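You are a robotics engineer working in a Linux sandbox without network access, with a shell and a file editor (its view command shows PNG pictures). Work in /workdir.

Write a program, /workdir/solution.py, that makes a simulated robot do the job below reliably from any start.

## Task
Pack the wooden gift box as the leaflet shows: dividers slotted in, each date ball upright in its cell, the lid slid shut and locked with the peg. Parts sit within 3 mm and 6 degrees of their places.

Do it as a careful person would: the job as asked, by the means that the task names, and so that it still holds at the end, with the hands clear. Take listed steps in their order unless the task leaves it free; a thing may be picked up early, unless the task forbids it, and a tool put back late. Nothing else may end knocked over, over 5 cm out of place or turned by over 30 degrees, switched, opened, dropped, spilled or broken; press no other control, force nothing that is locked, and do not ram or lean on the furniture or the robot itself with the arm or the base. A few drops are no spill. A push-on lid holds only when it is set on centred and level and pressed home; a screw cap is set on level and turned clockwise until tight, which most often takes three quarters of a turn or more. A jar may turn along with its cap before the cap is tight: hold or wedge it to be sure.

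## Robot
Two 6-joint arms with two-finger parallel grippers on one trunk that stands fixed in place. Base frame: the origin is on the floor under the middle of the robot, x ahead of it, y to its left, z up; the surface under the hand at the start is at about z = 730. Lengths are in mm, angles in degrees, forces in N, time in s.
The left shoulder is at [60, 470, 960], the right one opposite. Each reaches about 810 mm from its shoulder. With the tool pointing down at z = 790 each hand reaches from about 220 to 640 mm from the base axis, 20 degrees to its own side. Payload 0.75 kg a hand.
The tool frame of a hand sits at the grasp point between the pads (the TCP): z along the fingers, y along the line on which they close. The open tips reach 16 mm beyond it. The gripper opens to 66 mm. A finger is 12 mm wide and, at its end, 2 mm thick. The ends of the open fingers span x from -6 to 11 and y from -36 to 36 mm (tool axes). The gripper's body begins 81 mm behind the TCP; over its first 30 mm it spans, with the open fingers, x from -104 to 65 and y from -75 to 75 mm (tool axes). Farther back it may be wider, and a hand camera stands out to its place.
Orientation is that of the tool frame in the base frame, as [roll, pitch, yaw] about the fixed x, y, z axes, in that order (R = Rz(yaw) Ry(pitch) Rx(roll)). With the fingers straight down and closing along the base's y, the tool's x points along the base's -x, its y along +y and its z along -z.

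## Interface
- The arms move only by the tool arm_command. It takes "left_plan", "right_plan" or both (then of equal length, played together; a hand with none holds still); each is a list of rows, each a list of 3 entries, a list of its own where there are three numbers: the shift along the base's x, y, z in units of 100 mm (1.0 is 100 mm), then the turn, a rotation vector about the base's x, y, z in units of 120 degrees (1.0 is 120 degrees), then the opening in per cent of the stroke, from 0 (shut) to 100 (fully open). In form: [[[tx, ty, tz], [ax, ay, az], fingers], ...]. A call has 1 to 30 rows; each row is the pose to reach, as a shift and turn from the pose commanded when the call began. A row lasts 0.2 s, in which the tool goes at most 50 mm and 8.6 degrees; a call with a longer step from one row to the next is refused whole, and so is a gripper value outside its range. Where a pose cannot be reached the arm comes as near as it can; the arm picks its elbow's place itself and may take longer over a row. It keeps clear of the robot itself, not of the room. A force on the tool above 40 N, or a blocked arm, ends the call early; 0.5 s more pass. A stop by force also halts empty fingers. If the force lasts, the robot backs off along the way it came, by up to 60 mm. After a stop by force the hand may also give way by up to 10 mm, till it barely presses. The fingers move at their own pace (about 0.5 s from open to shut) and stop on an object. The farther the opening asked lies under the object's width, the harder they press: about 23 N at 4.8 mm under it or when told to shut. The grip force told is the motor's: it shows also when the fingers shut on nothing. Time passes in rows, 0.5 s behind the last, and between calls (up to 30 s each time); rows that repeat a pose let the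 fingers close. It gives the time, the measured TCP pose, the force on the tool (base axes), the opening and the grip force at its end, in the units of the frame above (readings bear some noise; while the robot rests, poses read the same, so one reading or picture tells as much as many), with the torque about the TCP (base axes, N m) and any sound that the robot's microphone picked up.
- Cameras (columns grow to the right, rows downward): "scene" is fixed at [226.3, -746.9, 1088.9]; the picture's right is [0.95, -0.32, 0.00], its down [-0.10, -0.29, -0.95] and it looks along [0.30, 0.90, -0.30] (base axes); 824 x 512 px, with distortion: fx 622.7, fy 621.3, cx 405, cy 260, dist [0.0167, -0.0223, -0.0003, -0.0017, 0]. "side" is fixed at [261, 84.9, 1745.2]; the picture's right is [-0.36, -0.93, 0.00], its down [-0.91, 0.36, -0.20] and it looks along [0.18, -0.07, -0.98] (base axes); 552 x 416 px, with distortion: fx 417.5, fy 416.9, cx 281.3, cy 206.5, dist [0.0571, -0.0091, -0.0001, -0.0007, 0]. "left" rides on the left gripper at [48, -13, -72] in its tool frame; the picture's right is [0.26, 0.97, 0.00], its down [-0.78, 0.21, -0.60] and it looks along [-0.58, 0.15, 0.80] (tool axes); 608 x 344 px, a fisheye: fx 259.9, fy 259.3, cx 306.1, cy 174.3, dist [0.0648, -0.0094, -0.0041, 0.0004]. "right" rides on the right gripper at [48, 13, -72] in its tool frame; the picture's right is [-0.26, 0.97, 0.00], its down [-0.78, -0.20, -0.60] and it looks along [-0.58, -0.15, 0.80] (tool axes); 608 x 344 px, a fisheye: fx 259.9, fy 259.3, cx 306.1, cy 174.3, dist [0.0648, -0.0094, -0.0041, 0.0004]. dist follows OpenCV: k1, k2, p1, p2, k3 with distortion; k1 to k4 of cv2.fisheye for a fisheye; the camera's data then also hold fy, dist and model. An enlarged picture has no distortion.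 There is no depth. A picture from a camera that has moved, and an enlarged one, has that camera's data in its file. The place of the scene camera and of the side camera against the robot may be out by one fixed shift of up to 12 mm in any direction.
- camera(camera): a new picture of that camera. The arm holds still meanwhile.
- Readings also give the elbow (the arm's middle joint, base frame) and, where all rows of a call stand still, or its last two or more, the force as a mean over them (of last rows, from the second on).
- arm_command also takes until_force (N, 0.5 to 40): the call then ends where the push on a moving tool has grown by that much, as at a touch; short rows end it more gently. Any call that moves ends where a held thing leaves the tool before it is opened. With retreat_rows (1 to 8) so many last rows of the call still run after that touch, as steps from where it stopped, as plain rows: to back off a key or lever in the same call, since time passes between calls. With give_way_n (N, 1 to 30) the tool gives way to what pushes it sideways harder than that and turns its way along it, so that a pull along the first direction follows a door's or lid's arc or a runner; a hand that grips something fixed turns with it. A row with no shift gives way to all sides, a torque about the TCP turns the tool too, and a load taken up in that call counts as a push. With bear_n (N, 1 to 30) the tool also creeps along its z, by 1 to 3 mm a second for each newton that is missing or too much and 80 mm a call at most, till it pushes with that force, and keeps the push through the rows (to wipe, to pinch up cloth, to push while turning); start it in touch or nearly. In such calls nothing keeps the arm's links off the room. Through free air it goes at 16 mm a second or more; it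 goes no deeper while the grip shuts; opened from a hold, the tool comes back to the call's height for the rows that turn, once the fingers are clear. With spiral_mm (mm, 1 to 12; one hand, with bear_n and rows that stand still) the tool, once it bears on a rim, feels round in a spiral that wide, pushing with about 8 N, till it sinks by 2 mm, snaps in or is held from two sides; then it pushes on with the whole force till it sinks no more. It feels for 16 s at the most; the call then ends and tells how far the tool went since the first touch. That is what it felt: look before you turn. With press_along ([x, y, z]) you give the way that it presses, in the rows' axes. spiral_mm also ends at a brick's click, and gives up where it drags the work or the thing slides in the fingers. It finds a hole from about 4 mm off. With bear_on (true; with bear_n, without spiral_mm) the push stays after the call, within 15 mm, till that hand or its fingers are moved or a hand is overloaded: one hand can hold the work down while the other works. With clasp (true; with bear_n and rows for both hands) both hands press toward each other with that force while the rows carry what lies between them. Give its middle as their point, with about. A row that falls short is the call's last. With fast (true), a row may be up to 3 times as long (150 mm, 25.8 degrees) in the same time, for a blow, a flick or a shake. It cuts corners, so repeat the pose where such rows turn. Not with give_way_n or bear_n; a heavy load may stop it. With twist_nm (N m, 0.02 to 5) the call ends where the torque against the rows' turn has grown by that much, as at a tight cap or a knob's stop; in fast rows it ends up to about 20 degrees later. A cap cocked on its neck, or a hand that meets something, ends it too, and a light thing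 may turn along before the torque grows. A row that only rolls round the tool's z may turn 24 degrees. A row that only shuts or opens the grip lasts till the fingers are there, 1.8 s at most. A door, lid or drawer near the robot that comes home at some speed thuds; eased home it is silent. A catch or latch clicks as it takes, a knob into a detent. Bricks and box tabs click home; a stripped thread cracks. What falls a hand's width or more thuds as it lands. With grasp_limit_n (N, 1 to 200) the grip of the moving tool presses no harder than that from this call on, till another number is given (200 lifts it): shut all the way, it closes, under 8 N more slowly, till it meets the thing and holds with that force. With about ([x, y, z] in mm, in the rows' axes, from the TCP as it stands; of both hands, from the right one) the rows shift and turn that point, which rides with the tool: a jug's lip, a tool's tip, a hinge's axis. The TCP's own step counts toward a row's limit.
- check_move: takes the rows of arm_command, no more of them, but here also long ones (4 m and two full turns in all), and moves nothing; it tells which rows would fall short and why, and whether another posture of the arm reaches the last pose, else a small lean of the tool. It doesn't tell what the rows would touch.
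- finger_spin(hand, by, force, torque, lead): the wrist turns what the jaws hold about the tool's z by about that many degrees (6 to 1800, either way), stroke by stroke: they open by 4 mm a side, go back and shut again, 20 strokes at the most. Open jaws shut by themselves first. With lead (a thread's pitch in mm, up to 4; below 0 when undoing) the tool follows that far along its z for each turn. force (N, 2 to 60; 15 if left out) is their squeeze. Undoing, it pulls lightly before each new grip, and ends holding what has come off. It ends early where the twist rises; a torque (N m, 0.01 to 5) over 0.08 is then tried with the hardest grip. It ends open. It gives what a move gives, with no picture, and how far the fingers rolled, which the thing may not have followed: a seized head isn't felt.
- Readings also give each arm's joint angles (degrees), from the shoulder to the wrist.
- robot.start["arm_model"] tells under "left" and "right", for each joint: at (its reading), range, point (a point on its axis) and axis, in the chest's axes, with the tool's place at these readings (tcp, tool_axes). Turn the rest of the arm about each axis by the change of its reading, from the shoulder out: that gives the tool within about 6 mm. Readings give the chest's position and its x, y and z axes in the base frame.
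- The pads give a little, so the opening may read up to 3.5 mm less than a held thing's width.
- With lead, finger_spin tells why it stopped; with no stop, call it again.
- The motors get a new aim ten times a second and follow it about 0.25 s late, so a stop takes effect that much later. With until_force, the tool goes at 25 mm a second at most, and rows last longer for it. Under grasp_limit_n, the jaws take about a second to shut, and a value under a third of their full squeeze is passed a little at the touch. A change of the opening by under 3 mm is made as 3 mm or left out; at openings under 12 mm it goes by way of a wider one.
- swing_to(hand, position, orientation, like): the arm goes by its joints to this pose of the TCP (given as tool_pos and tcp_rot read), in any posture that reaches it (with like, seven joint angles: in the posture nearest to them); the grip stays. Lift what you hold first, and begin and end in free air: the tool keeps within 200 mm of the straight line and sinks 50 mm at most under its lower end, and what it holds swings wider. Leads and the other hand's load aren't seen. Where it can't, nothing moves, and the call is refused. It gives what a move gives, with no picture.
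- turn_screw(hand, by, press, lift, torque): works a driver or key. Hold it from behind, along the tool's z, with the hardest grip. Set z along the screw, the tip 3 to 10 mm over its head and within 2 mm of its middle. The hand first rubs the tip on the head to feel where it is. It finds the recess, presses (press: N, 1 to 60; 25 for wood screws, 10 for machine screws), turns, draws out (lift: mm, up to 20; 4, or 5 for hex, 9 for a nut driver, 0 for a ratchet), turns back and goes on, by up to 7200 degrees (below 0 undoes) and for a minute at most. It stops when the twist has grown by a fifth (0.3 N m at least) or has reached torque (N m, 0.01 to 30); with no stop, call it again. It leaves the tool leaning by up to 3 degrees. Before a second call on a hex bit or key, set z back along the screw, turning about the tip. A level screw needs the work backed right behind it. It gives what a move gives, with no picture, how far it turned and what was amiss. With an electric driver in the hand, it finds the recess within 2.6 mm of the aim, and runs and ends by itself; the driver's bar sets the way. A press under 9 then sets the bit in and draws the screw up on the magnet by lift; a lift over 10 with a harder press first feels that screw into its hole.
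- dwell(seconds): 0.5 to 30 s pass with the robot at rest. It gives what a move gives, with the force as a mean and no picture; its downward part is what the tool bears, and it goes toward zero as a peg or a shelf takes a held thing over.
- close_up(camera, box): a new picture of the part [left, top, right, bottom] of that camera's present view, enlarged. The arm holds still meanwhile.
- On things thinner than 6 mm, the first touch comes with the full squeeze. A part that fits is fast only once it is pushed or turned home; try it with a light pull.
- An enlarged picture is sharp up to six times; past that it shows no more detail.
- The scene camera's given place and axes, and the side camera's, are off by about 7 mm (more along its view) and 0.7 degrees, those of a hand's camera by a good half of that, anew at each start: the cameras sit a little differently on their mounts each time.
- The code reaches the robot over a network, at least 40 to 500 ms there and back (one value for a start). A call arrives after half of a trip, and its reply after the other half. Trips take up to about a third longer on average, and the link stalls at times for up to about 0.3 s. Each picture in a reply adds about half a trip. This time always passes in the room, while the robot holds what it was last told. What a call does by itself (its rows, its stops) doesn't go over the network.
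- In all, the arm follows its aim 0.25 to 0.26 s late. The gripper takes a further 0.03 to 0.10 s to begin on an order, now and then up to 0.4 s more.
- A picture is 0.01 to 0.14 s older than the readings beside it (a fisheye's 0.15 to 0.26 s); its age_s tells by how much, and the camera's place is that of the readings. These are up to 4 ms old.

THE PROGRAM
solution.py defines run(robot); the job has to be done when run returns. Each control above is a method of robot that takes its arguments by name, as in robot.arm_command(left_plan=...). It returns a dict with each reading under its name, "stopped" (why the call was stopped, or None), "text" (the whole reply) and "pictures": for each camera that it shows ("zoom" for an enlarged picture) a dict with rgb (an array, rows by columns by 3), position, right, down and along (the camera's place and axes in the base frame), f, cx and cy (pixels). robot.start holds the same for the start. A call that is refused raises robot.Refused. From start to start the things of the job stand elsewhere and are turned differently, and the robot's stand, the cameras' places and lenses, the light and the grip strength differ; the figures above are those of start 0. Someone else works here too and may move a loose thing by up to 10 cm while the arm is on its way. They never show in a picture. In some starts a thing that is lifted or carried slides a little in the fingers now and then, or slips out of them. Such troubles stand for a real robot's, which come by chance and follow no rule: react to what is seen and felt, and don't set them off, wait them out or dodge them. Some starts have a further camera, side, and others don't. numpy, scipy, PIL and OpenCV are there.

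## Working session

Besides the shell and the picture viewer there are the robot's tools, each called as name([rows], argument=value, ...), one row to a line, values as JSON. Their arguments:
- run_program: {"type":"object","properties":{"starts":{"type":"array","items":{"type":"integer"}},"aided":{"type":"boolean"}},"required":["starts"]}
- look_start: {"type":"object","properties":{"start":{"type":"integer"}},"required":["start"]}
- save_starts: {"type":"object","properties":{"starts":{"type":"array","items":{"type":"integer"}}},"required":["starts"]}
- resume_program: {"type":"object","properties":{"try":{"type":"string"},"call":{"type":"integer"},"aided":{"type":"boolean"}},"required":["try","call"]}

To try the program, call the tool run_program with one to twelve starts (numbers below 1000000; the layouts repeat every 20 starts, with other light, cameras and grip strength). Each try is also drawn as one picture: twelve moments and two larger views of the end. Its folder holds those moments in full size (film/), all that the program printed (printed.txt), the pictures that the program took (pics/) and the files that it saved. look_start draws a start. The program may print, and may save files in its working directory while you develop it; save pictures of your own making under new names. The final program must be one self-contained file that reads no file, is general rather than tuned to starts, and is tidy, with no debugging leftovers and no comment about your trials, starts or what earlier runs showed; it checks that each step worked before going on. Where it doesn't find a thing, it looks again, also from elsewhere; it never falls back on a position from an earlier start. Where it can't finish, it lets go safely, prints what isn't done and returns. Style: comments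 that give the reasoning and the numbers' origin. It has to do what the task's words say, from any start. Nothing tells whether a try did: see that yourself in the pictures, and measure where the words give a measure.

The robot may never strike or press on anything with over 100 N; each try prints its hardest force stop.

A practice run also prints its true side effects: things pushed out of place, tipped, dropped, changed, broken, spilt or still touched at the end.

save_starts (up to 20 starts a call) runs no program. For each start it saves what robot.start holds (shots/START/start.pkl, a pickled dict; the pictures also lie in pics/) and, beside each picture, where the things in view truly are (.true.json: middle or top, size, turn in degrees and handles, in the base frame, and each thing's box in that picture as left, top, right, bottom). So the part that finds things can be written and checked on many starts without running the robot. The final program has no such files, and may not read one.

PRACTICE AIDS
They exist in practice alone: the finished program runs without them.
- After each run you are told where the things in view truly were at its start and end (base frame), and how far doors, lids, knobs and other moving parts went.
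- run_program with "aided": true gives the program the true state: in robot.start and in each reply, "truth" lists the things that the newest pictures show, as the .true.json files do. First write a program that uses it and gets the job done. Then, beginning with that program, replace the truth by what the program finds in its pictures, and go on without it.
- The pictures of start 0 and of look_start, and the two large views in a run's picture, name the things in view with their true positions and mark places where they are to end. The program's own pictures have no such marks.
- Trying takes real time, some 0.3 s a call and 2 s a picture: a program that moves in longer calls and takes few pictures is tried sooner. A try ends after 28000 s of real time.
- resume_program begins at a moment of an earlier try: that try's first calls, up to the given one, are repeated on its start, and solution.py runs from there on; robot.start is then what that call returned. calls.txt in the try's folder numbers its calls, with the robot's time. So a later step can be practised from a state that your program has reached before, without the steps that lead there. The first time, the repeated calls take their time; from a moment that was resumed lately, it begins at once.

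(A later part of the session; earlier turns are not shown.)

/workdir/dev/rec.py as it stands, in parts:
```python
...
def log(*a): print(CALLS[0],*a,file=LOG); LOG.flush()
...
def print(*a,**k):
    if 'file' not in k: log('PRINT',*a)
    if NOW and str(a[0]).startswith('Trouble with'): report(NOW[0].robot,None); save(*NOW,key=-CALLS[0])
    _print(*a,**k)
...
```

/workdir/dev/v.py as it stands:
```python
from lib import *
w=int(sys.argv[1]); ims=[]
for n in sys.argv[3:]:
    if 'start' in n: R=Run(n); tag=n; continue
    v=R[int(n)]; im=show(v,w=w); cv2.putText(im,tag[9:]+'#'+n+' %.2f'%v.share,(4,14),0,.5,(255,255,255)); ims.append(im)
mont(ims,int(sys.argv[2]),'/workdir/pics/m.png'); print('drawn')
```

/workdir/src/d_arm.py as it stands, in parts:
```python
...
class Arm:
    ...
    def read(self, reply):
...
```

run_program(starts=[1,2,4,6,7,8,10,11,12,13], aided=true)

```text
start 1: the program ran to its end; ended at 955 s after 581 calls; force stops 0; side effects: none; picture: runs/023_start1/film.png
truly, at the start (base frame, mm): wooden gift box middle [535.0, 36.0, 757.0], turned -88.0 degrees; long divider middle [397.0, 274.0, 752.0], turned -89.0 degrees; short divider middle [333.0, 273.0, 752.0], turned -89.0 degrees; long divider middle [429.0, 274.0, 752.0], turned -89.0 degrees; short divider middle [365.0, 273.0, 752.0], turned -89.0 degrees; coconut date ball middle [443.0, -145.0, 756.0], turned -88.0 degrees; coconut date ball middle [445.0, -215.0, 756.0], turned -88.0 degrees; coconut date ball middle [447.0, -285.0, 756.0], turned -88.0 degrees; pistachio date ball middle [518.0, -143.0, 756.0], turned -88.0 degrees; pistachio date ball middle [520.0, -213.0, 756.0], turned -88.0 degrees; pistachio date ball middle [522.0, -283.0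, 756.0], turned -88.0 degrees; cocoa date ball middle [593.0, -141.0, 756.0], turned -88.0 degrees; cocoa date ball middle [595.0, -211.0, 756.0], turned -88.0 degrees; cocoa date ball middle [597.0, -281.0, 756.0], turned -88.0 degrees; sliding window lid middle [548.0, 276.0, 757.0], turned -89.0 degrees; brass peg middle [382.0, -302.0, 760.0], turned -88.0 degrees
truly, at the end (base frame, mm): wooden gift box middle [531.0, 27.0, 757.0], turned -89.0 degrees; long divider middle [558.0, 25.0, 748.0], turned -89.0 degrees; short divider middle [530.0, 55.0, 748.0], turned 1.0 degrees; long divider middle [504.0, 25.0, 748.0], turned -89.0 degrees; short divider middle [532.0, -5.0, 748.0], turned 1.0 degrees; coconut date ball middle [479.0, -35.0, 752.0], turned -89.0 degrees; coconut date ball middle [531.0, 25.0, 752.0], turned -121.0 degrees; coconut date ball middle [584.0, 87.0, 752.0], turned -83.0 degrees; pistachio date ball middle [585.0, 24.0, 752.0], turned -134.0 degrees; pistachio date ball middle [532.0, -35.0, 752.0], turned -27.0 degrees; pistachio date ball middle [477.0, 83.0, 752.0], turned -107.0 degrees; cocoa date ball middle [531.0, 84.0, 752.0], turned -79.0 degrees; cocoa date ball middle [477.0, 24.0, 752.0], turned -113.0 degrees; cocoa date ball middle [586.0, -35.0, 752.0], turned -147.0 degrees; sliding window lid middle [531.0, 31.0, 783.0], turned -89.0 degrees; brass peg middle [476.0, 122.0, 784.0], turned -91.0 degrees

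start 2: the program ran to its end; ended at 1016 s after 574 calls; force stops 0; side effects: none; picture: runs/023_start2/film.png
truly, at the start (base frame, mm): wooden gift box middle [505.0, 56.0, 757.0], turned -91.0 degrees; long divider middle [403.0, 330.0, 752.0], turned -93.0 degrees; short divider middle [339.0, 333.0, 752.0], turned -93.0 degrees; long divider middle [435.0, 328.0, 752.0], turned -93.0 degrees; short divider middle [371.0, 331.0, 752.0], turned -93.0 degrees; coconut date ball middle [448.0, -138.0, 756.0], turned -92.0 degrees; coconut date ball middle [446.0, -208.0, 756.0], turned -92.0 degrees; coconut date ball middle [443.0, -278.0, 756.0], turned -92.0 degrees; pistachio date ball middle [523.0, -141.0, 756.0], turned -92.0 degrees; pistachio date ball middle [520.0, -211.0, 756.0], turned -92.0 degrees; pistachio date ball middle [518.0, -281.0, 756.0], turned -92.0 degrees; cocoa date ball middle [598.0, -144.0, 756.0], turned -92.0 degrees; cocoa date ball middle [595.0, -214.0, 756.0], turned -92.0 degrees; cocoa date ball middle [593.0, -284.0, 756.0], turned -92.0 degrees; sliding window lid middle [554.0, 322.0, 757.0], turned -93.0 degrees; brass peg middle [377.0, -291.0, 760.0], turned -92.0 degrees
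truly, at the end (base frame, mm): wooden gift box middle [502.0, 48.0, 757.0], turned -93.0 degrees; long divider middle [528.0, 44.0, 748.0], turned -93.0 degrees; short divider middle [503.0, 75.0, 748.0], turned -3.0 degrees; long divider middle [475.0, 47.0, 748.0], turned -93.0 degrees; short divider middle [500.0, 16.0, 748.0], turned -3.0 degrees; coconut date ball middle [446.0, -11.0, 752.0], turned -96.0 degrees; coconut date ball middle [501.0, 46.0, 752.0], turned -131.0 degrees; coconut date ball middle [558.0, 103.0, 752.0], turned -91.0 degrees; pistachio date ball middle [555.0, 43.0, 752.0], turned -142.0 degrees; pistachio date ball middle [499.0, -14.0, 752.0], turned -35.0 degrees; pistachio date ball middle [450.0, 107.0, 752.0], turned -97.0 degrees; cocoa date ball middle [505.0, 105.0, 752.0], turned -87.0 degrees; cocoa date ball middle [447.0, 49.0, 752.0], turned -120.0 degrees; cocoa date ball middle [551.0, -16.0, 752.0], turned -123.0 degrees; sliding window lid middle [502.0, 51.0, 783.0], turned -93.0 degrees; brass peg middle [454.0, 146.0, 784.0], turned -100.0 degrees
Trouble with a cocoa ball: the cocoa ball isn't seen where it should be.

start 4: the program ran to its end; ended at 364 s after 224 calls; force stops 0; side effects: none; picture: runs/023_start4/film.png
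truly, at the start (base frame, mm): wooden gift box middle [535.0, 20.0, 757.0], turned -99.0 degrees; long divider middle [403.0, 321.0, 752.0], turned -95.0 degrees; short divider middle [340.0, 327.0, 752.0], turned -95.0 degrees; long divider middle [435.0, 318.0, 752.0], turned -95.0 degrees; short divider middle [371.0, 324.0, 752.0], turned -95.0 degrees; coconut date ball middle [431.0, -158.0, 756.0], turned -89.0 degrees; coconut date ball middle [432.0, -228.0, 756.0], turned -89.0 degrees; coconut date ball middle [434.0, -298.0, 756.0], turned -89.0 degrees; pistachio date ball middle [506.0, -157.0, 756.0], turned -89.0 degrees; pistachio date ball middle [507.0, -227.0, 756.0], turned -89.0 degrees; pistachio date ball middle [509.0, -297.0, 756.0], turned -89.0 degrees; cocoa date ball middle [581.0, -156.0, 756.0], turned -89.0 degrees; cocoa date ball middle [582.0, -226.0, 756.0], turned -89.0 degrees; cocoa date ball middle [584.0, -296.0, 756.0], turned -89.0 degrees; sliding window lid middle [554.0, 307.0, 757.0], turned -95.0 degrees; brass peg middle [369.0, -315.0, 760.0], turned -89.0 degrees
truly, at the end (base frame, mm): wooden gift box middle [380.0, 30.0, 757.0], turned -90.0 degrees; long divider middle [406.0, 28.0, 748.0], turned -90.0 degrees; short divider middle [353.0, 33.0, 748.0], turned -90.0 degrees; long divider middle [435.0, 318.0, 752.0], turned -95.0 degrees; short divider middle [380.0, -2.0, 758.0], turned 0.0 degrees; coconut date ball middle [431.0, -158.0, 756.0], turned -89.0 degrees; coconut date ball middle [432.0, -228.0, 756.0], turned -89.0 degrees; coconut date ball middle [434.0, -298.0, 756.0], turned -89.0 degrees; pistachio date ball middle [506.0, -157.0, 756.0], turned -89.0 degrees; pistachio date ball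 middle [507.0, -227.0, 756.0], turned -89.0 degrees; pistachio date ball middle [509.0, -297.0, 756.0], turned -89.0 degrees; cocoa date ball middle [581.0, -156.0, 756.0], turned -89.0 degrees; cocoa date ball middle [582.0, -226.0, 756.0], turned -89.0 degrees; cocoa date ball middle [584.0, -296.0, 756.0], turned -89.0 degrees; sliding window lid middle [554.0, 307.0, 757.0], turned -95.0 degrees; brass peg middle [369.0, -315.0, 760.0], turned -89.0 degrees
Trouble with finding the box: the box isn't seen well.
Trouble with finding the box: the box isn't seen well.
Trouble with a short divider: the divider isn't home.
Trouble with a short divider: no short divider is to be seen.
Trouble with a short divider: no short divider is to be seen.
Trouble with a short divider: no short divider is to be seen.
Trouble with a short divider: no short divider is to be seen.
Not done from 4 a short divider

start 6: the program ran to its end; ended at 862 s after 580 calls; force stops 0; side effects: none; picture: runs/023_start6/film.png
truly, at the start (base frame, mm): wooden gift box middle [495.0, 45.0, 757.0], turned -104.0 degrees; long divider middle [408.0, 321.0, 752.0], turned -93.0 degrees; short divider middle [344.0, 325.0, 752.0], turned -93.0 degrees; long divider middle [440.0, 319.0, 752.0], turned -93.0 degrees; short divider middle [376.0, 323.0, 752.0], turned -93.0 degrees; coconut date ball middle [455.0, -156.0, 756.0], turned -88.0 degrees; coconut date ball middle [458.0, -226.0, 756.0], turned -88.0 degrees; coconut date ball middle [461.0, -296.0, 756.0], turned -88.0 degrees; pistachio date ball middle [530.0, -153.0, 756.0], turned -88.0 degrees; pistachio date ball middle [533.0, -223.0, 756.0], turned -88.0 degrees; pistachio date ball middle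 [536.0, -293.0, 756.0], turned -88.0 degrees; cocoa date ball middle [605.0, -151.0, 756.0], turned -88.0 degrees; cocoa date ball middle [608.0, -221.0, 756.0], turned -88.0 degrees; cocoa date ball middle [610.0, -291.0, 756.0], turned -88.0 degrees; sliding window lid middle [558.0, 312.0, 757.0], turned -93.0 degrees; brass peg middle [396.0, -314.0, 760.0], turned -88.0 degrees
truly, at the end (base frame, mm): wooden gift box middle [491.0, 38.0, 757.0], turned -105.0 degrees; long divider middle [516.0, 29.0, 748.0], turned -105.0 degrees; short divider middle [498.0, 64.0, 748.0], turned -15.0 degrees; long divider middle [465.0, 42.0, 748.0], turned -105.0 degrees; short divider middle [483.0, 7.0, 748.0], turned -15.0 degrees; coconut date ball middle [424.0, -9.0, 752.0], turned -103.0 degrees; coconut date ball middle [489.0, 36.0, 752.0], turned -136.0 degrees; coconut date ball middle [558.0, 81.0, 752.0], turned -96.0 degrees; pistachio date ball middle [543.0, 22.0, 752.0], turned -147.0 degrees; pistachio date ball middle [476.0, -23.0, 752.0], turned -41.0 degrees; pistachio date ball middle [454.0, 107.0, 752.0], turned -112.0 degrees; cocoa date ball middle [506.0, 93.0, 752.0], turned -93.0 degrees; cocoa date ball middle [440.0, 48.0, 752.0], turned -128.0 degrees; cocoa date ball middle [528.0, -35.0, 752.0], turned -121.0 degrees; sliding window lid middle [492.0, 41.0, 783.0], turned -105.0 degrees; brass peg middle [463.0, 143.0, 784.0], turned -101.0 degrees

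start 7: the program ran to its end; ended at 1212 s after 712 calls; force stops 0; side effects: none; picture: runs/023_start7/film.png
truly, at the start (base frame, mm): wooden gift box middle [497.0, 41.0, 757.0], turned -97.0 degrees; long divider middle [408.0, 309.0, 752.0], turned -96.0 degrees; short divider middle [344.0, 316.0, 752.0], turned -96.0 degrees; long divider middle [439.0, 306.0, 752.0], turned -96.0 degrees; short divider middle [376.0, 313.0, 752.0], turned -96.0 degrees; coconut date ball middle [438.0, -137.0, 756.0], turned -90.0 degrees; coconut date ball middle [437.0, -207.0, 756.0], turned -90.0 degrees; coconut date ball middle [437.0, -277.0, 756.0], turned -90.0 degrees; pistachio date ball middle [513.0, -138.0, 756.0], turned -90.0 degrees; pistachio date ball middle [512.0, -208.0, 756.0], turned -90.0 degrees; pistachio date ball middle [512.0, -278.0, 756.0], turned -90.0 degrees; cocoa date ball middle [588.0, -139.0, 756.0], turned -90.0 degrees; cocoa date ball middle [587.0, -209.0, 756.0], turned -90.0 degrees; cocoa date ball middle [587.0, -279.0, 756.0], turned -90.0 degrees; sliding window lid middle [558.0, 294.0, 757.0], turned -96.0 degrees; brass peg middle [371.0, -292.0, 760.0], turned -90.0 degrees
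truly, at the end (base frame, mm): wooden gift box middle [493.0, 33.0, 757.0], turned -98.0 degrees; long divider middle [519.0, 27.0, 748.0], turned -98.0 degrees; short divider middle [497.0, 60.0, 748.0], turned -8.0 degrees; long divider middle [466.0, 34.0, 748.0], turned -98.0 degrees; short divider middle [489.0, 1.0, 748.0], turned -8.0 degrees; coconut date ball middle [433.0, -21.0, 752.0], turned -100.0 degrees; coconut date ball middle [492.0, 31.0, 752.0], turned -134.0 degrees; coconut date ball middle [552.0, 83.0, 752.0], turned -92.0 degrees; pistachio date ball middle [546.0, 24.0, 752.0], turned -145.0 degrees; pistachio date ball middle [484.0, -28.0, 752.0], turned -39.0 degrees; pistachio date ball middle [447.0, 96.0, 752.0], turned -122.0 degrees; cocoa date ball middle [501.0, 90.0, 752.0], turned -92.0 degrees; cocoa date ball middle [440.0, 38.0, 752.0], turned -125.0 degrees; cocoa date ball middle [537.0, -37.0, 752.0], turned -159.0 degrees; sliding window lid middle [493.0, 36.0, 783.0], turned -98.0 degrees; brass peg middle [453.0, 135.0, 784.0], turned -108.0 degrees
Trouble with a short divider: the divider doesn't drop into its slots.
Trouble with a short divider: the short divider isn't seen where it should be.
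Trouble with a short divider: the short divider isn't seen where it should be.
Trouble with a coconut ball: the coconut ball or its cell is out of reach.
Trouble with a coconut ball: the coconut ball or its cell is out of reach.

start 8: the program ran to its end; ended at 1067 s after 563 calls; force stops 0; side effects: none; picture: runs/023_start8/film.png
truly, at the start (base frame, mm): wooden gift box middle [532.0, 29.0, 757.0], turned -95.0 degrees; long divider middle [410.0, 295.0, 752.0], turned -96.0 degrees; short divider middle [346.0, 301.0, 752.0], turned -96.0 degrees; long divider middle [442.0, 291.0, 752.0], turned -96.0 degrees; short divider middle [378.0, 298.0, 752.0], turned -96.0 degrees; coconut date ball middle [418.0, -158.0, 756.0], turned -86.0 degrees; coconut date ball middle [424.0, -228.0, 756.0], turned -86.0 degrees; coconut date ball middle [429.0, -297.0, 756.0], turned -86.0 degrees; pistachio date ball middle [493.0, -152.0, 756.0], turned -86.0 degrees; pistachio date ball middle [499.0, -222.0, 756.0], turned -86.0 degrees; pistachio date ball middle [504.0, -292.0, 756.0], turned -86.0 degrees; cocoa date ball middle [568.0, -146.0, 756.0], turned -86.0 degrees; cocoa date ball middle [573.0, -216.0, 756.0], turned -86.0 degrees; cocoa date ball middle [579.0, -286.0, 756.0], turned -86.0 degrees; sliding window lid middle [560.0, 280.0, 757.0], turned -96.0 degrees; brass peg middle [366.0, -317.0, 760.0], turned -86.0 degrees
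truly, at the end (base frame, mm): wooden gift box middle [530.0, 20.0, 757.0], turned -96.0 degrees; long divider middle [556.0, 15.0, 748.0], turned -96.0 degrees; short divider middle [533.0, 47.0, 748.0], turned -6.0 degrees; long divider middle [503.0, 20.0, 748.0], turned -96.0 degrees; short divider middle [527.0, -12.0, 748.0], turned -6.0 degrees; coconut date ball middle [472.0, -37.0, 752.0], turned -93.0 degrees; coconut date ball middle [530.0, 16.0, 752.0], turned -124.0 degrees; coconut date ball middle [588.0, 71.0, 752.0], turned -88.0 degrees; pistachio date ball middle [583.0, 11.0, 752.0], turned -139.0 degrees; pistachio date ball middle [524.0, -42.0, 752.0], turned -31.0 degrees; pistachio date ball middle [483.0, 83.0, 752.0], turned -20.0 degrees; cocoa date ball middle [536.0, 76.0, 752.0], turned -74.0 degrees; cocoa date ball middle [476.0, 23.0, 752.0], turned -118.0 degrees; cocoa date ball middle [576.0, -47.0, 752.0], turned -112.0 degrees; sliding window lid middle [530.0, 23.0, 783.0], turned -96.0 degrees; brass peg middle [486.0, 119.0, 784.0], turned -84.0 degrees

start 10: the program ran to its end; ended at 260 s after 173 calls; force stops 0; side effects: none; picture: runs/023_start10/film.png
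truly, at the start (base frame, mm): wooden gift box middle [537.0, 31.0, 757.0], turned -93.0 degrees; long divider middle [408.0, 307.0, 752.0], turned -89.0 degrees; short divider middle [344.0, 306.0, 752.0], turned -89.0 degrees; long divider middle [440.0, 307.0, 752.0], turned -89.0 degrees; short divider middle [376.0, 306.0, 752.0], turned -89.0 degrees; coconut date ball middle [450.0, -133.0, 756.0], turned -92.0 degrees; coconut date ball middle [448.0, -203.0, 756.0], turned -92.0 degrees; coconut date ball middle [446.0, -273.0, 756.0], turned -92.0 degrees; pistachio date ball middle [525.0, -136.0, 756.0], turned -92.0 degrees; pistachio date ball middle [523.0, -206.0, 756.0], turned -92.0 degrees; pistachio date ball middle [521.0, -276.0, 756.0], turned -92.0 degrees; cocoa date ball middle [600.0, -138.0, 756.0], turned -92.0 degrees; cocoa date ball middle [598.0, -208.0, 756.0], turned -92.0 degrees; cocoa date ball middle [596.0, -278.0, 756.0], turned -92.0 degrees; sliding window lid middle [559.0, 309.0, 757.0], turned -89.0 degrees; brass peg middle [380.0, -286.0, 760.0], turned -92.0 degrees
truly, at the end (base frame, mm): wooden gift box middle [375.0, 34.0, 757.0], turned -89.0 degrees; long divider middle [402.0, 32.0, 748.0], turned -89.0 degrees; short divider middle [344.0, 306.0, 752.0], turned -89.0 degrees; long divider middle [448.0, 303.0, 761.0], turned -89.0 degrees; short divider middle [376.0, 306.0, 752.0], turned -89.0 degrees; coconut date ball middle [450.0, -133.0, 756.0], turned -92.0 degrees; coconut date ball middle [448.0, -203.0, 756.0], turned -92.0 degrees; coconut date ball middle [446.0, -273.0, 756.0], turned -92.0 degrees; pistachio date ball middle [525.0, -136.0, 756.0], turned -92.0 degrees; pistachio date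 ball middle [523.0, -206.0, 756.0], turned -92.0 degrees; pistachio date ball middle [521.0, -276.0, 756.0], turned -92.0 degrees; cocoa date ball middle [600.0, -138.0, 756.0], turned -92.0 degrees; cocoa date ball middle [598.0, -208.0, 756.0], turned -92.0 degrees; cocoa date ball middle [596.0, -278.0, 756.0], turned -92.0 degrees; sliding window lid middle [559.0, 309.0, 757.0], turned -89.0 degrees; brass peg middle [380.0, -286.0, 760.0], turned -92.0 degrees
Trouble with a long divider: the divider isn't home.
Trouble with a long divider: the long divider isn't seen where it should be.
Trouble with a long divider: the long divider isn't seen where it should be.
Trouble with a long divider: the long divider isn't seen where it should be.
Trouble with a long divider: the long divider isn't seen where it should be.
Not done from 2 a long divider

start 11: the program ran to its end; ended at 1026 s after 625 calls; force stops 0; side effects: none; picture: runs/023_start11/film.png
truly, at the start (base frame, mm): wooden gift box middle [479.0, 31.0, 757.0], turned -81.0 degrees; long divider middle [410.0, 318.0, 752.0], turned -92.0 degrees; short divider middle [346.0, 319.0, 752.0], turned -92.0 degrees; long divider middle [442.0, 317.0, 752.0], turned -92.0 degrees; short divider middle [378.0, 319.0, 752.0], turned -92.0 degrees; coconut date ball middle [449.0, -156.0, 756.0], turned -90.0 degrees; coconut date ball middle [449.0, -226.0, 756.0], turned -90.0 degrees; coconut date ball middle [449.0, -296.0, 756.0], turned -90.0 degrees; pistachio date ball middle [524.0, -156.0, 756.0], turned -90.0 degrees; pistachio date ball middle [524.0, -226.0, 756.0], turned -90.0 degrees; pistachio date ball middle [524.0, -296.0, 756.0], turned -90.0 degrees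; cocoa date ball middle [599.0, -156.0, 756.0], turned -90.0 degrees; cocoa date ball middle [599.0, -226.0, 756.0], turned -90.0 degrees; cocoa date ball middle [599.0, -296.0, 756.0], turned -90.0 degrees; sliding window lid middle [561.0, 314.0, 757.0], turned -92.0 degrees; brass peg middle [384.0, -311.0, 760.0], turned -90.0 degrees
truly, at the end (base frame, mm): wooden gift box middle [475.0, 22.0, 757.0], turned -82.0 degrees; long divider middle [501.0, 24.0, 748.0], turned -82.0 degrees; short divider middle [470.0, 49.0, 748.0], turned 8.0 degrees; long divider middle [449.0, 16.0, 748.0], turned -82.0 degrees; short divider middle [480.0, -10.0, 748.0], turned 8.0 degrees; coconut date ball middle [477.0, 19.0, 752.0], turned -120.0 degrees; coconut date ball middle [432.0, -51.0, 752.0], turned -82.0 degrees; coconut date ball middle [518.0, 90.0, 752.0], turned -73.0 degrees; pistachio date ball middle [529.0, 30.0, 752.0], turned -125.0 degrees; pistachio date ball middle [485.0, -44.0, 752.0], turned -20.0 degrees; pistachio date ball middle [412.0, 75.0, 752.0], turned -82.0 degrees; cocoa date ball middle [465.0, 83.0, 752.0], turned -70.0 degrees; cocoa date ball middle [423.0, 12.0, 752.0], turned -104.0 degrees; cocoa date ball middle [539.0, -36.0, 752.0], turned -100.0 degrees; sliding window lid middle [474.0, 25.0, 783.0], turned -82.0 degrees; brass peg middle [408.0, 109.0, 784.0], turned -93.0 degrees
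Trouble with a coconut ball: the coconut ball isn't seen where it should be.

start 12: the program ran to its end; ended at 1021 s after 659 calls; force stops 0; side effects: none; picture: runs/023_start12/film.png
truly, at the start (base frame, mm): wooden gift box middle [530.0, 31.0, 757.0], turned -92.0 degrees; long divider middle [411.0, 268.0, 752.0], turned -89.0 degrees; short divider middle [347.0, 267.0, 752.0], turned -89.0 degrees; long divider middle [443.0, 269.0, 752.0], turned -89.0 degrees; short divider middle [379.0, 268.0, 752.0], turned -89.0 degrees; coconut date ball middle [450.0, -142.0, 756.0], turned -93.0 degrees; coconut date ball middle [447.0, -212.0, 756.0], turned -93.0 degrees; coconut date ball middle [444.0, -282.0, 756.0], turned -93.0 degrees; pistachio date ball middle [525.0, -146.0, 756.0], turned -93.0 degrees; pistachio date ball middle [522.0, -215.0, 756.0], turned -93.0 degrees; pistachio date ball middle [519.0, -285.0, 756.0], turned -93.0 degrees; cocoa date ball middle [600.0, -149.0, 756.0], turned -93.0 degrees; cocoa date ball middle [597.0, -219.0, 756.0], turned -93.0 degrees; cocoa date ball middle [594.0, -289.0, 756.0], turned -93.0 degrees; sliding window lid middle [562.0, 271.0, 757.0], turned -89.0 degrees; brass peg middle [378.0, -294.0, 760.0], turned -93.0 degrees
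truly, at the end (base frame, mm): wooden gift box middle [524.0, 24.0, 757.0], turned -93.0 degrees; long divider middle [551.0, 20.0, 748.0], turned -93.0 degrees; short divider middle [525.0, 51.0, 748.0], turned -3.0 degrees; long divider middle [498.0, 23.0, 748.0], turned -93.0 degrees; short divider middle [523.0, -8.0, 748.0], turned -3.0 degrees; coconut date ball middle [469.0, -35.0, 752.0], turned -96.0 degrees; coconut date ball middle [524.0, 21.0, 752.0], turned -129.0 degrees; coconut date ball middle [580.0, 79.0, 752.0], turned -92.0 degrees; pistachio date ball middle [577.0, 19.0, 752.0], turned -139.0 degrees; pistachio date ball middle [522.0, -38.0, 752.0], turned -34.0 degrees; pistachio date ball middle [475.0, 82.0, 752.0], turned -108.0 degrees; cocoa date ball middle [528.0, 81.0, 752.0], turned -87.0 degrees; cocoa date ball middle [472.0, 24.0, 752.0], turned -121.0 degrees; cocoa date ball middle [575.0, -40.0, 752.0], turned -154.0 degrees; sliding window lid middle [524.0, 27.0, 783.0], turned -93.0 degrees; brass peg middle [476.0, 121.0, 784.0], turned -102.0 degrees

start 13: the program ran to its end; ended at 340 s after 205 calls; force stops 0; side effects: none; picture: runs/023_start13/film.png
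truly, at the start (base frame, mm): wooden gift box middle [519.0, 34.0, 757.0], turned -99.0 degrees; long divider middle [408.0, 299.0, 752.0], turned -92.0 degrees; short divider middle [344.0, 300.0, 752.0], turned -92.0 degrees; long divider middle [440.0, 298.0, 752.0], turned -92.0 degrees; short divider middle [376.0, 299.0, 752.0], turned -92.0 degrees; coconut date ball middle [447.0, -157.0, 756.0], turned -86.0 degrees; coconut date ball middle [452.0, -227.0, 756.0], turned -86.0 degrees; coconut date ball middle [458.0, -297.0, 756.0], turned -86.0 degrees; pistachio date ball middle [522.0, -151.0, 756.0], turned -86.0 degrees; pistachio date ball middle [527.0, -221.0, 756.0], turned -86.0 degrees; pistachio date ball middle [533.0, -291.0, 756.0], turned -86.0 degrees; cocoa date ball middle [596.0, -146.0, 756.0], turned -86.0 degrees; cocoa date ball middle [602.0, -215.0, 756.0], turned -86.0 degrees; cocoa date ball middle [607.0, -285.0, 756.0], turned -86.0 degrees; sliding window lid middle [559.0, 295.0, 757.0], turned -92.0 degrees; brass peg middle [394.0, -317.0, 760.0], turned -86.0 degrees
truly, at the end (base frame, mm): wooden gift box middle [381.0, 32.0, 757.0], turned -103.0 degrees; long divider middle [407.0, 23.0, 748.0], turned -103.0 degrees; short divider middle [344.0, 305.0, 752.0], turned -92.0 degrees; long divider middle [443.0, 293.0, 761.0], turned -92.0 degrees; short divider middle [376.0, 304.0, 752.0], turned -92.0 degrees; coconut date ball middle [447.0, -157.0, 756.0], turned -86.0 degrees; coconut date ball middle [452.0, -227.0, 756.0], turned -86.0 degrees; coconut date ball middle [458.0, -297.0, 756.0], turned -86.0 degrees; pistachio date ball middle [522.0, -151.0, 756.0], turned -86.0 degrees; pistachio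 date ball middle [527.0, -221.0, 756.0], turned -86.0 degrees; pistachio date ball middle [533.0, -291.0, 756.0], turned -86.0 degrees; cocoa date ball middle [596.0, -146.0, 756.0], turned -86.0 degrees; cocoa date ball middle [602.0, -215.0, 756.0], turned -86.0 degrees; cocoa date ball middle [607.0, -285.0, 756.0], turned -86.0 degrees; sliding window lid middle [558.0, 297.0, 757.0], turned -92.0 degrees; brass peg middle [394.0, -317.0, 760.0], turned -86.0 degrees
Trouble with a long divider: the divider isn't home.
Trouble with a long divider: the long divider isn't seen where it should be.
Trouble with a long divider: row 1 steps farther than a row can; nothing moved.
Trouble with a long divider: row 1 steps farther than a row can; nothing moved.
Trouble with a long divider: row 1 steps farther than a row can; nothing moved.
Not done from 2 a long divider
```

```bash
cd /workdir && cp -r src old/src_v2 && cat > dev/res.py <<'EOF'
import sys,glob,re,numpy as np
for d in sorted(glob.glob('/workdir/runs/%s_*'%sys.argv[1]),key=lambda d:int(d.split('start')[1])):
    L=open(d+'/log.txt').read().split('\n'); out=[]
    for l in L:
        if 'RESULT' in l:
            it=re.findall(r'(\w+[+-]?\d?[+-]?\d?) (-?[\d.]+),(-?[\d.]+),(-?\d+)( T\d+)?',l.split(']',1)[1])
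            e={n:np.hypot(float(x),float(y)) for n,x,y,z,t in it if n[-1].isdigit() and np.hypot(float(x),float(y))<30}
            if e: w=max(e,key=e.get); out.append('%s %.1f'%(w[4:],e[w]))
    B=[l for l in L if 'BALLS' in l]; m=''
    if B: b=eval(B[-1].split('BALLS')[1]); w=max(b,key=lambda k:np.hypot(*b[k])); m='own %s %.1f'%(w,np.hypot(*b[w]))
    print(d.split('_')[1],m,'| truth',' > '.join(out),'| centred',sum('centre_ball' in l and '#' in l and 'set_ball' not in l and 'look' not in l for l in L),'| stops',[l[:3]+l[-75:-45] for l in L if ' STOP' in l],'| sounds',sum('SOUND' in l for l in L))
EOF
python3 dev/res.py 023; grep -h RESULT runs/023_start11/log.txt | cut -c1-330 | sed -n '1p;4p;5p'
```

```text
start1 own (0, 1) 1.2 | truth +1+0 2.6 > +1+0 2.6 > +0+1 2.1 > +0+1 2.1 > +1+1 2.8 | centred 2 | stops [] | sounds 0
start2 own (-1, 0) 1.4 | truth +0+1 2.1 > -1+1 2.5 > +1+1 1.8 > +1+1 1.8 > -1+0 2.1 | centred 0 | stops [] | sounds 0
start4  | truth +4-5 29.6 | centred 0 | stops [] | sounds 0
start6 own (1, 0) 1.4 | truth +0+0 2.2 > +0+0 2.2 > +1+1 1.2 > +1+1 1.2 > +1+1 2.5 | centred 1 | stops [] | sounds 0
start7 own (1, -1) 1.1 | truth +1-1 1.9 > +1-1 1.9 > +1-1 1.6 > -1+1 1.7 > +1+1 1.9 | centred 1 | stops [] | sounds 0
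start8 own (-1, 1) 1.4 | truth -1-1 2.5 > -1-1 2.5 > -1-1 2.1 > -1-1 1.1 > -1-1 1.8 | centred 0 | stops [] | sounds 0
start10  | truth +3-5 23.7 | centred 0 | stops [] | sounds 0
start11 own (-1, 0) 1.3 | truth +1+0 2.6 > +1+0 2.6 > +1+0 1.6 > +1+0 2.6 > +0+1 5.5 | centred 3 | stops [] | sounds 0
start12 own (0, 0) 1.5 | truth +1+1 1.7 > -1+1 1.7 > +0+1 2.1 > +0+1 2.1 > -1+1 1.5 | centred 3 | stops [] | sounds 0
start13  | truth +4-4 27.9 | centred 0 | stops [] | sounds 0
518 RESULT box [375.0, 38.0] 1.0 coco+0+0 1.0,0.5,0 | coco+0+1 -0.0,0.5,0 | coco+1+1 0.0,0.6,0 | coco+1-1 0.9,0.5,0 | coco-1+0 0.9,-0.6,0 | coco-1-1 0.9,0.4,0 | lid 190.8,269.7,-26 | long -0.5,-0.0,0 | long 0.5,1.0,0 | peg 56.2,-444.6,-24 | pist+0-1 -0.1,-0.5,0 | pist+1+0 0.0,2.6,0 | pist-1+1 -0.0,0.4,0 | short -0.5,1.0,0 | shor
608 RESULT box [375.0, 35.0] 1.0 coco+0+0 -0.0,0.5,0 | coco+0+1 -0.0,0.5,0 | coco+1+1 -1.0,0.6,0 | coco+1-1 1.0,1.5,0 | coco-1+0 -0.1,-0.6,0 | coco-1-1 0.9,0.4,0 | lid -0.9,0.0,0 | long -0.5,-0.0,0 | long -0.5,1.0,0 | peg -1.0,0.5,0 | pist+0-1 -0.1,-0.5,0 | pist+1+0 0.0,2.6,0 | pist-1+1 -1.0,0.5,0 | short -0.5,1.0,0 | short 0.5,
625 RESULT box [475.0, 22.0] 8.0 coco+0+0 1.6,-0.7,0 | coco+0+1 -1.4,5.3,0 | coco+1+1 -1.0,4.9,0 | coco+1-1 2.3,-4.8,0 | coco-1+0 0.1,-0.2,0 | coco-1-1 0.3,-4.8,0 | lid -0.6,0.1,0 | long -0.1,0.2,0 | long -0.5,0.9,0 | peg -0.9,-0.0,0 | pist+0-1 0.7,-5.2,0 | pist+1+0 1.6,2.9,0 | pist-1+1 -2.0,4.8,0 | short -1.2,0.4,0 T2 | short 0
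```

```bash
cd /workdir && cat > dev/a24.py <<'EOF'
import sys,glob,re,numpy as np
from scipy.optimize import least_squares
np.set_printoptions(precision=1,suppress=True,linewidth=200)
D={}
for d in sorted(sum((glob.glob('/workdir/runs/%s_*'%a) for a in sys.argv[1:]),[])):
    L=open(d+'/log.txt').read().split('\n'); B=[l for l in L if 'BALLS' in l]
    if not B: continue
    own=eval(B[-1].split('BALLS')[1]); E={}; k=L.index(B[-1])
    Ts=[eval(l.split('TRUTHS')[1]) for l in L[k-3:] if 'TRUTHS' in l][:4]
    for T in Ts:
        b=[t for t in T if 'box' in t[0]][0]; rows=[]
        def loc(v,p): c,s=np.cos(np.radians(v[2])),np.sin(np.radians(v[2])); q=np.array(p[:2])-v[:2]; return np.array([c*q[0]+s*q[1],-s*q[0]+c*q[1]])
        v0=np.array([b[1][0],b[1][1]-2.5,(b[2]+45)%90-45])
        def res(v):
            r=list(loc(v,b[1])-(0,2.5))+[v[2]-v0[2]]
            for t in T:
                p=loc(v,t[1])
                if 'long' in t[0]: r+=list(p-(np.sign(p[0])*26.5,0))
                if 'short' in t[0]: r+=list(p-(0,np.sign(p[1])*29.5))
                if 'div' in t[0]: r+=[.5*(v[2]-((t[2]+45)%90-45))]
            return r
        v=least_squares(res,v0).x
        for t in T:
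            if 'ball' in t[0]:
                p=loc(v,t[1]); key=(round(p[0]/53),round(p[1]/59)); E.setdefault(key,[]).append(p-(53*key[0],59*key[1]))
    E={k:np.mean(e,0) for k,e in E.items() if k in own}
    if len(E)==9:
        print(d[-8:],'worst true %.1f'%max(np.hypot(*e) for e in E.values()))
        for k in E: D.setdefault(k,[]).append(np.r_[E[k],E[k]-own[k]])
for k in sorted(D): a=np.array(D[k]); print(k,'true',a.mean(0)[:2],'true-own',a.mean(0)[2:],'sd',a.std(0)[2:])
EOF
python3 dev/a24.py 023; for s in 10; do cut -c1-135 runs/023_start$s/log.txt | grep -v "TRUTHS\|find_div" | sed -n '/STEP 2 /,/Trouble with/p' | tail -22; grep -m1 TRUTHS runs/023_start$s/log.txt | cut -c1-200; done
```

```text
3_start1 worst true 2.0
_start11 worst true 1.8
_start12 worst true 1.7
3_start2 worst true 1.3
3_start6 worst true 1.5
3_start7 worst true 1.5
3_start8 worst true 1.7
(-1, -1) true [ 0.6 -0.1] true-own [ 0.1 -0.1] sd [0.4 0.3]
(-1, 0) true [ 0.  -0.2] true-own [ 0.2 -0.2] sd [0.2 0.4]
(-1, 1) true [-0.  -0.3] true-own [ 0.4 -0.6] sd [0.2 0.2]
(0, -1) true [ 0.1 -0.4] true-own [-0.2 -0.6] sd [0.5 0.2]
(0, 0) true [-0.2 -0.2] true-own [ 0.1 -0.3] sd [0.6 0.3]
(0, 1) true [0.9 0.1] true-own [ 0.2 -0.1] sd [0.4 0.2]
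(1, -1) true [ 0.4 -0.1] true-own [ 0.1 -0.1] sd [0.3 0.2]
(1, 0) true [ 0.5 -0.2] true-own [0.5 0.6] sd [0.2 0.7]
(1, 1) true [0.2 0.4] true-own [0.  0.5] sd [0.1 0.4]
47   move l move<carry [406.   30.5 791.3] by 30.4 miss [-0.6  0.4 -0.2] F [-6.   8.8  0.2]
48   move l move<settle [406.   30.5 789.8] by 1.5 miss [ 0.3  0.6 -0.9] F [-3.8  4.5 -0.2]
49   move l settle<add_divider [406.   30.5 788.9] by 0.7 miss [ 0.4 -0.   1.1] F [-2.9  3.5  0.4]
50 #28 measure<add_divider box 0.93 97 [-0.1  0.   0.2  0.1  0.2  0. ] @ [378.7  33.1 730.8]
50 #29 measure<add_divider long_divider 0.98 65 [ 0.   0.  -0.  -0.  -0.1 -0. ] @ [405.8  33.2 763.2]
51   move l move<add_divider [405.7  30.5 790. ] by 0.7 miss [ 0.6 -0.5 -0.5] F [  7.2 -10.5  -0.6]
52 #30 measure<add_divider box 0.98 159 [ 0.5  0.2 -0.2  0.1  0.  -0.1] @ [379.2  33.3 730.6]
52 #31 measure<add_divider long_divider 0.97 64 [-0.   0.   0.   0.  -0.1 -0. ] @ [406.3  32.6 762.8]
53   move l settle<add_divider [405.7  30.8 789.5] by 1.0 miss [0.5 0.1 0.2] F [-0.4  1.3 -0.2]
54 #32 measure<add_divider box 0.99 156 [-0.4  0.1  0.1  0.1  0.  -0. ] @ [378.8  33.4 730.7]
54 #33 measure<add_divider long_divider 0.98 65 [ 0.   0.   0.1  0.  -0.1 -0. ] @ [406.3  33.7 763. ]
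55   move l settle<add_divider [405.2  30.8 789.7] by 1.0 miss [-0.1 -0.2  0.4] F [ 1.1 -1.9  1.1]
56 #34 measure<add_divider box 0.99 165 [ 0.   0.1 -0.2  0.  -0.   0.1] @ [378.8  33.6 730.5]
56 #35 measure<add_divider long_divider 0.95 62 [ 0.1  0.   0.1  0.  -0.1 -0. ] @ [405.2  33.6 763.4]
57 grip left 12 -> 12.2 0.1
58 grip left 0 -> 0.0 24.6
59 grip left 12 -> 12.0 0.0
60   move l move<rise [405.9  29.9 830.3] by 40.0 miss [-0.3  1.  -5.7] F [ 4.2 -7.6 -2.3]
61   move l move<add_divider [318.1 102.9 860.6] by 118.9 miss [ 1.1 -2.   1.6] F [-0.2 -1.  -1.5]
62 #36 add_divider<<module> box 0.83 387 [-0.8 -0.6 -0.6  0.3  0.1  0.1] @ [378.  33. 730.]
62 #37 add_divider<<module> long_divider 0.97 246 [-0.3  0.2  6.  -0.4  3.7  0.2] @ [404.3  33.  741.9]
62 PRINT Trouble with a long divider: the divider isn't home.
63 TRUTHS [('wooden gift box', [374.0, 35.0, 757.0], -89.0, 0), ('long divider', [401.0, 33.0, 754.0], -89.0, 4), ('short divider', [344.0, 306.0, 752.0], -89.0, 0), ('long divider', [440.0, 307.0, 75
```

```bash
cd /workdir && cut -c1-135 runs/023_start4/log.txt | grep -v "TRUTHS\|  move" | sed -n '1,/STEP 1 /p' | head -24; echo; cut -c1-135 runs/023_start4/log.txt | grep -v "TRUTHS\|  move" | sed -n '/STEP 3 /,/STEP 4/p' | grep -v "measure" ; grep -h "TRUTHS" runs/023_start13/log.txt | head -1 | cut -c1-150;  cut -c1-135 runs/023_start13/log.txt | grep -v "TRUTHS\|find_div" | sed -n '/STEP 2 /,/Trouble with/p' | tail -13
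```

```text
0 STEP 0 finding the box t=0
3 #0 calibrate_eye<calibrate fingers 0.84 97 [-4.   4.4  1.  -0.1 -0.3  0.2] @ [444.  120.5 940.7]
4 #1 calibrate_eye<calibrate fingers 0.75 87 [ 1.9 -0.5 -4.1 -0.1  0.   0.1] @ [ 416.5 -300.3  902.9]
5 #2 find_box<calibrate box 0.25 150 [-6.2 15.7  5.7  0.6  0.1 -3.2] @ [541.8  87.7 735.7]
5 #3 find_box<calibrate box 0.29 214 [-6.7 12.6  3.5 -2.8  0.4  5.1] @ [544.1  85.8 733.5]
5 #4 find_box<calibrate box 0.26 169 [ -0.8  -3.9   1.5   0.8   4.6 -18.2] @ [548.   68.  731.5]
5 #5 find_box<calibrate box 0.21 153 [-2.8 21.5 -3.3 -5.4  3.8 14.7] @ [554.1  92.8 726.7]
5 #6 find_box<calibrate box 0.30 101 [  0.3   9.1   1.6  10.1  -2.3 -18. ] @ [544.6  80.4 731.6]
5 PRINT Trouble with finding the box: the box isn't seen well.
7 grip left 66.0 -> 66.0 0.1
8 grip right 66.0 -> 66.0 0.0
13 #7 calibrate_eye<calibrate fingers 0.87 101 [ 0.  -0.   0.   0.  -0.1 -0. ] @ [438.6 112.1 942. ]
14 #8 calibrate_eye<calibrate fingers 0.77 89 [-0.  -0.  -0.  -0.1  0.  -0. ] @ [ 417.7 -300.3  888.9]
15 #9 find_box<calibrate box 0.24 145 [-2.9 16.8  2.4  0.4 -0.2 -3.8] @ [541.1  84.8 732.4]
15 #10 find_box<calibrate box 0.29 217 [-5.8 13.1  3.6 -2.6  0.6  4.9] @ [541.   82.1 733.6]
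15 #11 find_box<calibrate box 0.30 219 [ -5.5  -1.6   4.4  -0.8   0.9 -18.9] @ [538.9  65.3 734.4]
15 #12 find_box<calibrate box 0.29 218 [-10.4  18.6   3.   -3.2   0.2  16.6] @ [542.1  89.3 733. ]
15 #13 find_box<calibrate box 0.22 172 [  4.3  16.    4.    1.7   1.5 -26.5] @ [541.4  84.4 734. ]
15 PRINT Trouble with finding the box: the box isn't seen well.
17 grip left 66.0 -> 66.0 0.1
18 grip right 66.0 -> 66.0 0.1
23 #14 calibrate_eye<calibrate fingers 0.88 102 [-0.   0.   0.   0.  -0.1  0. ] @ [438.8 112.1 941.6]
24 #15 calibrate_eye<calibrate fingers 0.78 91 [-0. -0. -0. -0.  0. -0.] @ [ 417.8 -300.6  888.8]
25 #16 find_box<calibrate box 0.87 323 [  6.6 -29.1   4.2  -1.3   1.   -6.8] @ [532.6  12.9 734.2]

85 STEP 3 a long divider t=150
87 #52 find_dividers<find short_divider 0.74 154 [ 0.  -1.9  0.3  0.5  0.   0.3] @ [430.9 324.8 740.3]
87 #53 find_dividers<find long_divider 0.94 208 [ 0.3 -0.3 -1.   0.1 -0.1  0. ] @ [430.7 320.1 739.3]
87 #54 find_dividers<find short_divider 0.97 175 [-0.  -0.3  0.2  0.  -0.   0.3] @ [367.3 329.  740.2]
87 #55 find_dividers<find short_divider 1.00 180 [-0.6 -0.  -0.5 -0.  -0.1  0. ] @ [367.  326.3 739.8]
87 #56 find_dividers<find short_divider 0.84 49 [-0.   1.2  0.  -0.1 -0.   0.3] @ [334.8 326.1 740. ]
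87 #57 find_dividers<find long_divider 0.95 70 [1.8 0.  0.3 0.2 0.  0. ] @ [334.1 320.  740.3]
87 #58 find_dividers<find short_divider 0.73 149 [ 0.  -1.3 -0.3 -6.4  0.   0.3] @ [470.3 304.9 739.7]
87 #59 find_dividers<find short_divider 0.72 147 [-1.6 -0.1  0.6 -1.1  0.  -0. ] @ [470.6 307.2 740.3]
87 #60 find_dividers<find short_divider 0.08 10 [-0.1 -2.3 -0.2 -0.3 -0.1 -1.5] @ [498.2 444.3 739.8]
87 #61 find_dividers<find long_divider 0.10 9 [ 1.7 -0.4  1.1 -0.   0.1  0.1] @ [512.7 488.7 740.9]
89 #62 take<take_divider long_divider 0.81 172 [ 1.7 -0.   0.1  0.4  0.1 -0. ] @ [334.3 321.7 740.1]
92 #63 take<take_divider long_divider 0.85 83 [ 0.2  0.1 -0.2 -0.   0.  -0. ] @ [334.2 321.9 739.9]
93 grip left 0 -> 2.0 31.6
95 #64 take_divider<add_divider long_divider 0.79 57 [ 0.  -1.1  0.1 -0.2  0.   0.1] @ [337.  320.7 792.5]
107 grip left 12 -> 12.2 0.0
108 grip left 0 -> 0.0 24.6
109 grip left 12 -> 11.9 0.1
112 #73 add_divider<<module> box 0.86 559 [-0.8 -0.3  0.1 -0.1 -0.2  0.1] @ [375.6  29.8 730.6]
112 #74 add_divider<<module> long_divider 0.81 87 [-0.   0.1 -0.9  0.3  0.1 -0.1] @ [349.   29.7 735.6]
112 STEP 4 a short divider t=195
64 TRUTHS [('wooden gift box', [380.0, 35.0, 757.0], -90.0, 0), ('long divider', [406.0, 32.0, 754.0], -90.0, 4), ('short divider', [344.0, 300.0, 752
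55 #34 measure<add_divider box 0.99 139 [-0.   0.7  0.1  0.  -0.2  0.2] @ [377.1  34.7 730. ]
55 #35 measure<add_divider long_divider 0.98 53 [-0.1 -0.   0.1  0.  -0.1 -0.1] @ [402.   35.8 759.4]
56   move l move<settle [403.4  31.1 789.3] by 3.2 miss [ 0.  -0.2  0.1] F [ 5.  -6.4  0.1]
57 #36 measure<add_divider box 0.96 142 [-0.3 -0.1  0.   0.  -0.1  0. ] @ [376.8  34.7 730.1]
57 #37 measure<add_divider long_divider 1.00 54 [-0.1 -0.   0.1  0.1 -0.1 -0.1] @ [403.5  34.7 762.3]
58 grip left 12 -> 12.1 0.1
59 grip left 0 -> 0.0 24.7
60 grip left 12 -> 12.1 0.1
61   move l move<rise [403.8  30.7 829.9] by 40.0 miss [-0.2 -0.3 -1.3] F [-2.2  4.  -0.6]
62   move l move<add_divider [315.7 103.9 860. ] by 118.8 miss [1.7 0.  4. ] F [-3.   6.3 -2.2]
63 #38 add_divider<<module> box 0.84 437 [-0.5 -2.   0.3  0.  -0.1 -0.1] @ [376.3  32.7 730.4]
63 #39 add_divider<<module> long_divider 0.95 238 [-0.2  0.2  6.1 -0.6  3.6  0.2] @ [402.6  32.7 742.5]
63 PRINT Trouble with a long divider: the divider isn't home.
```

```bash
cd /workdir && python3 dev/v.py 400 3 023_start4 2 57 62 74 023_start10 37 023_start13 39
```

```text
drawn
```

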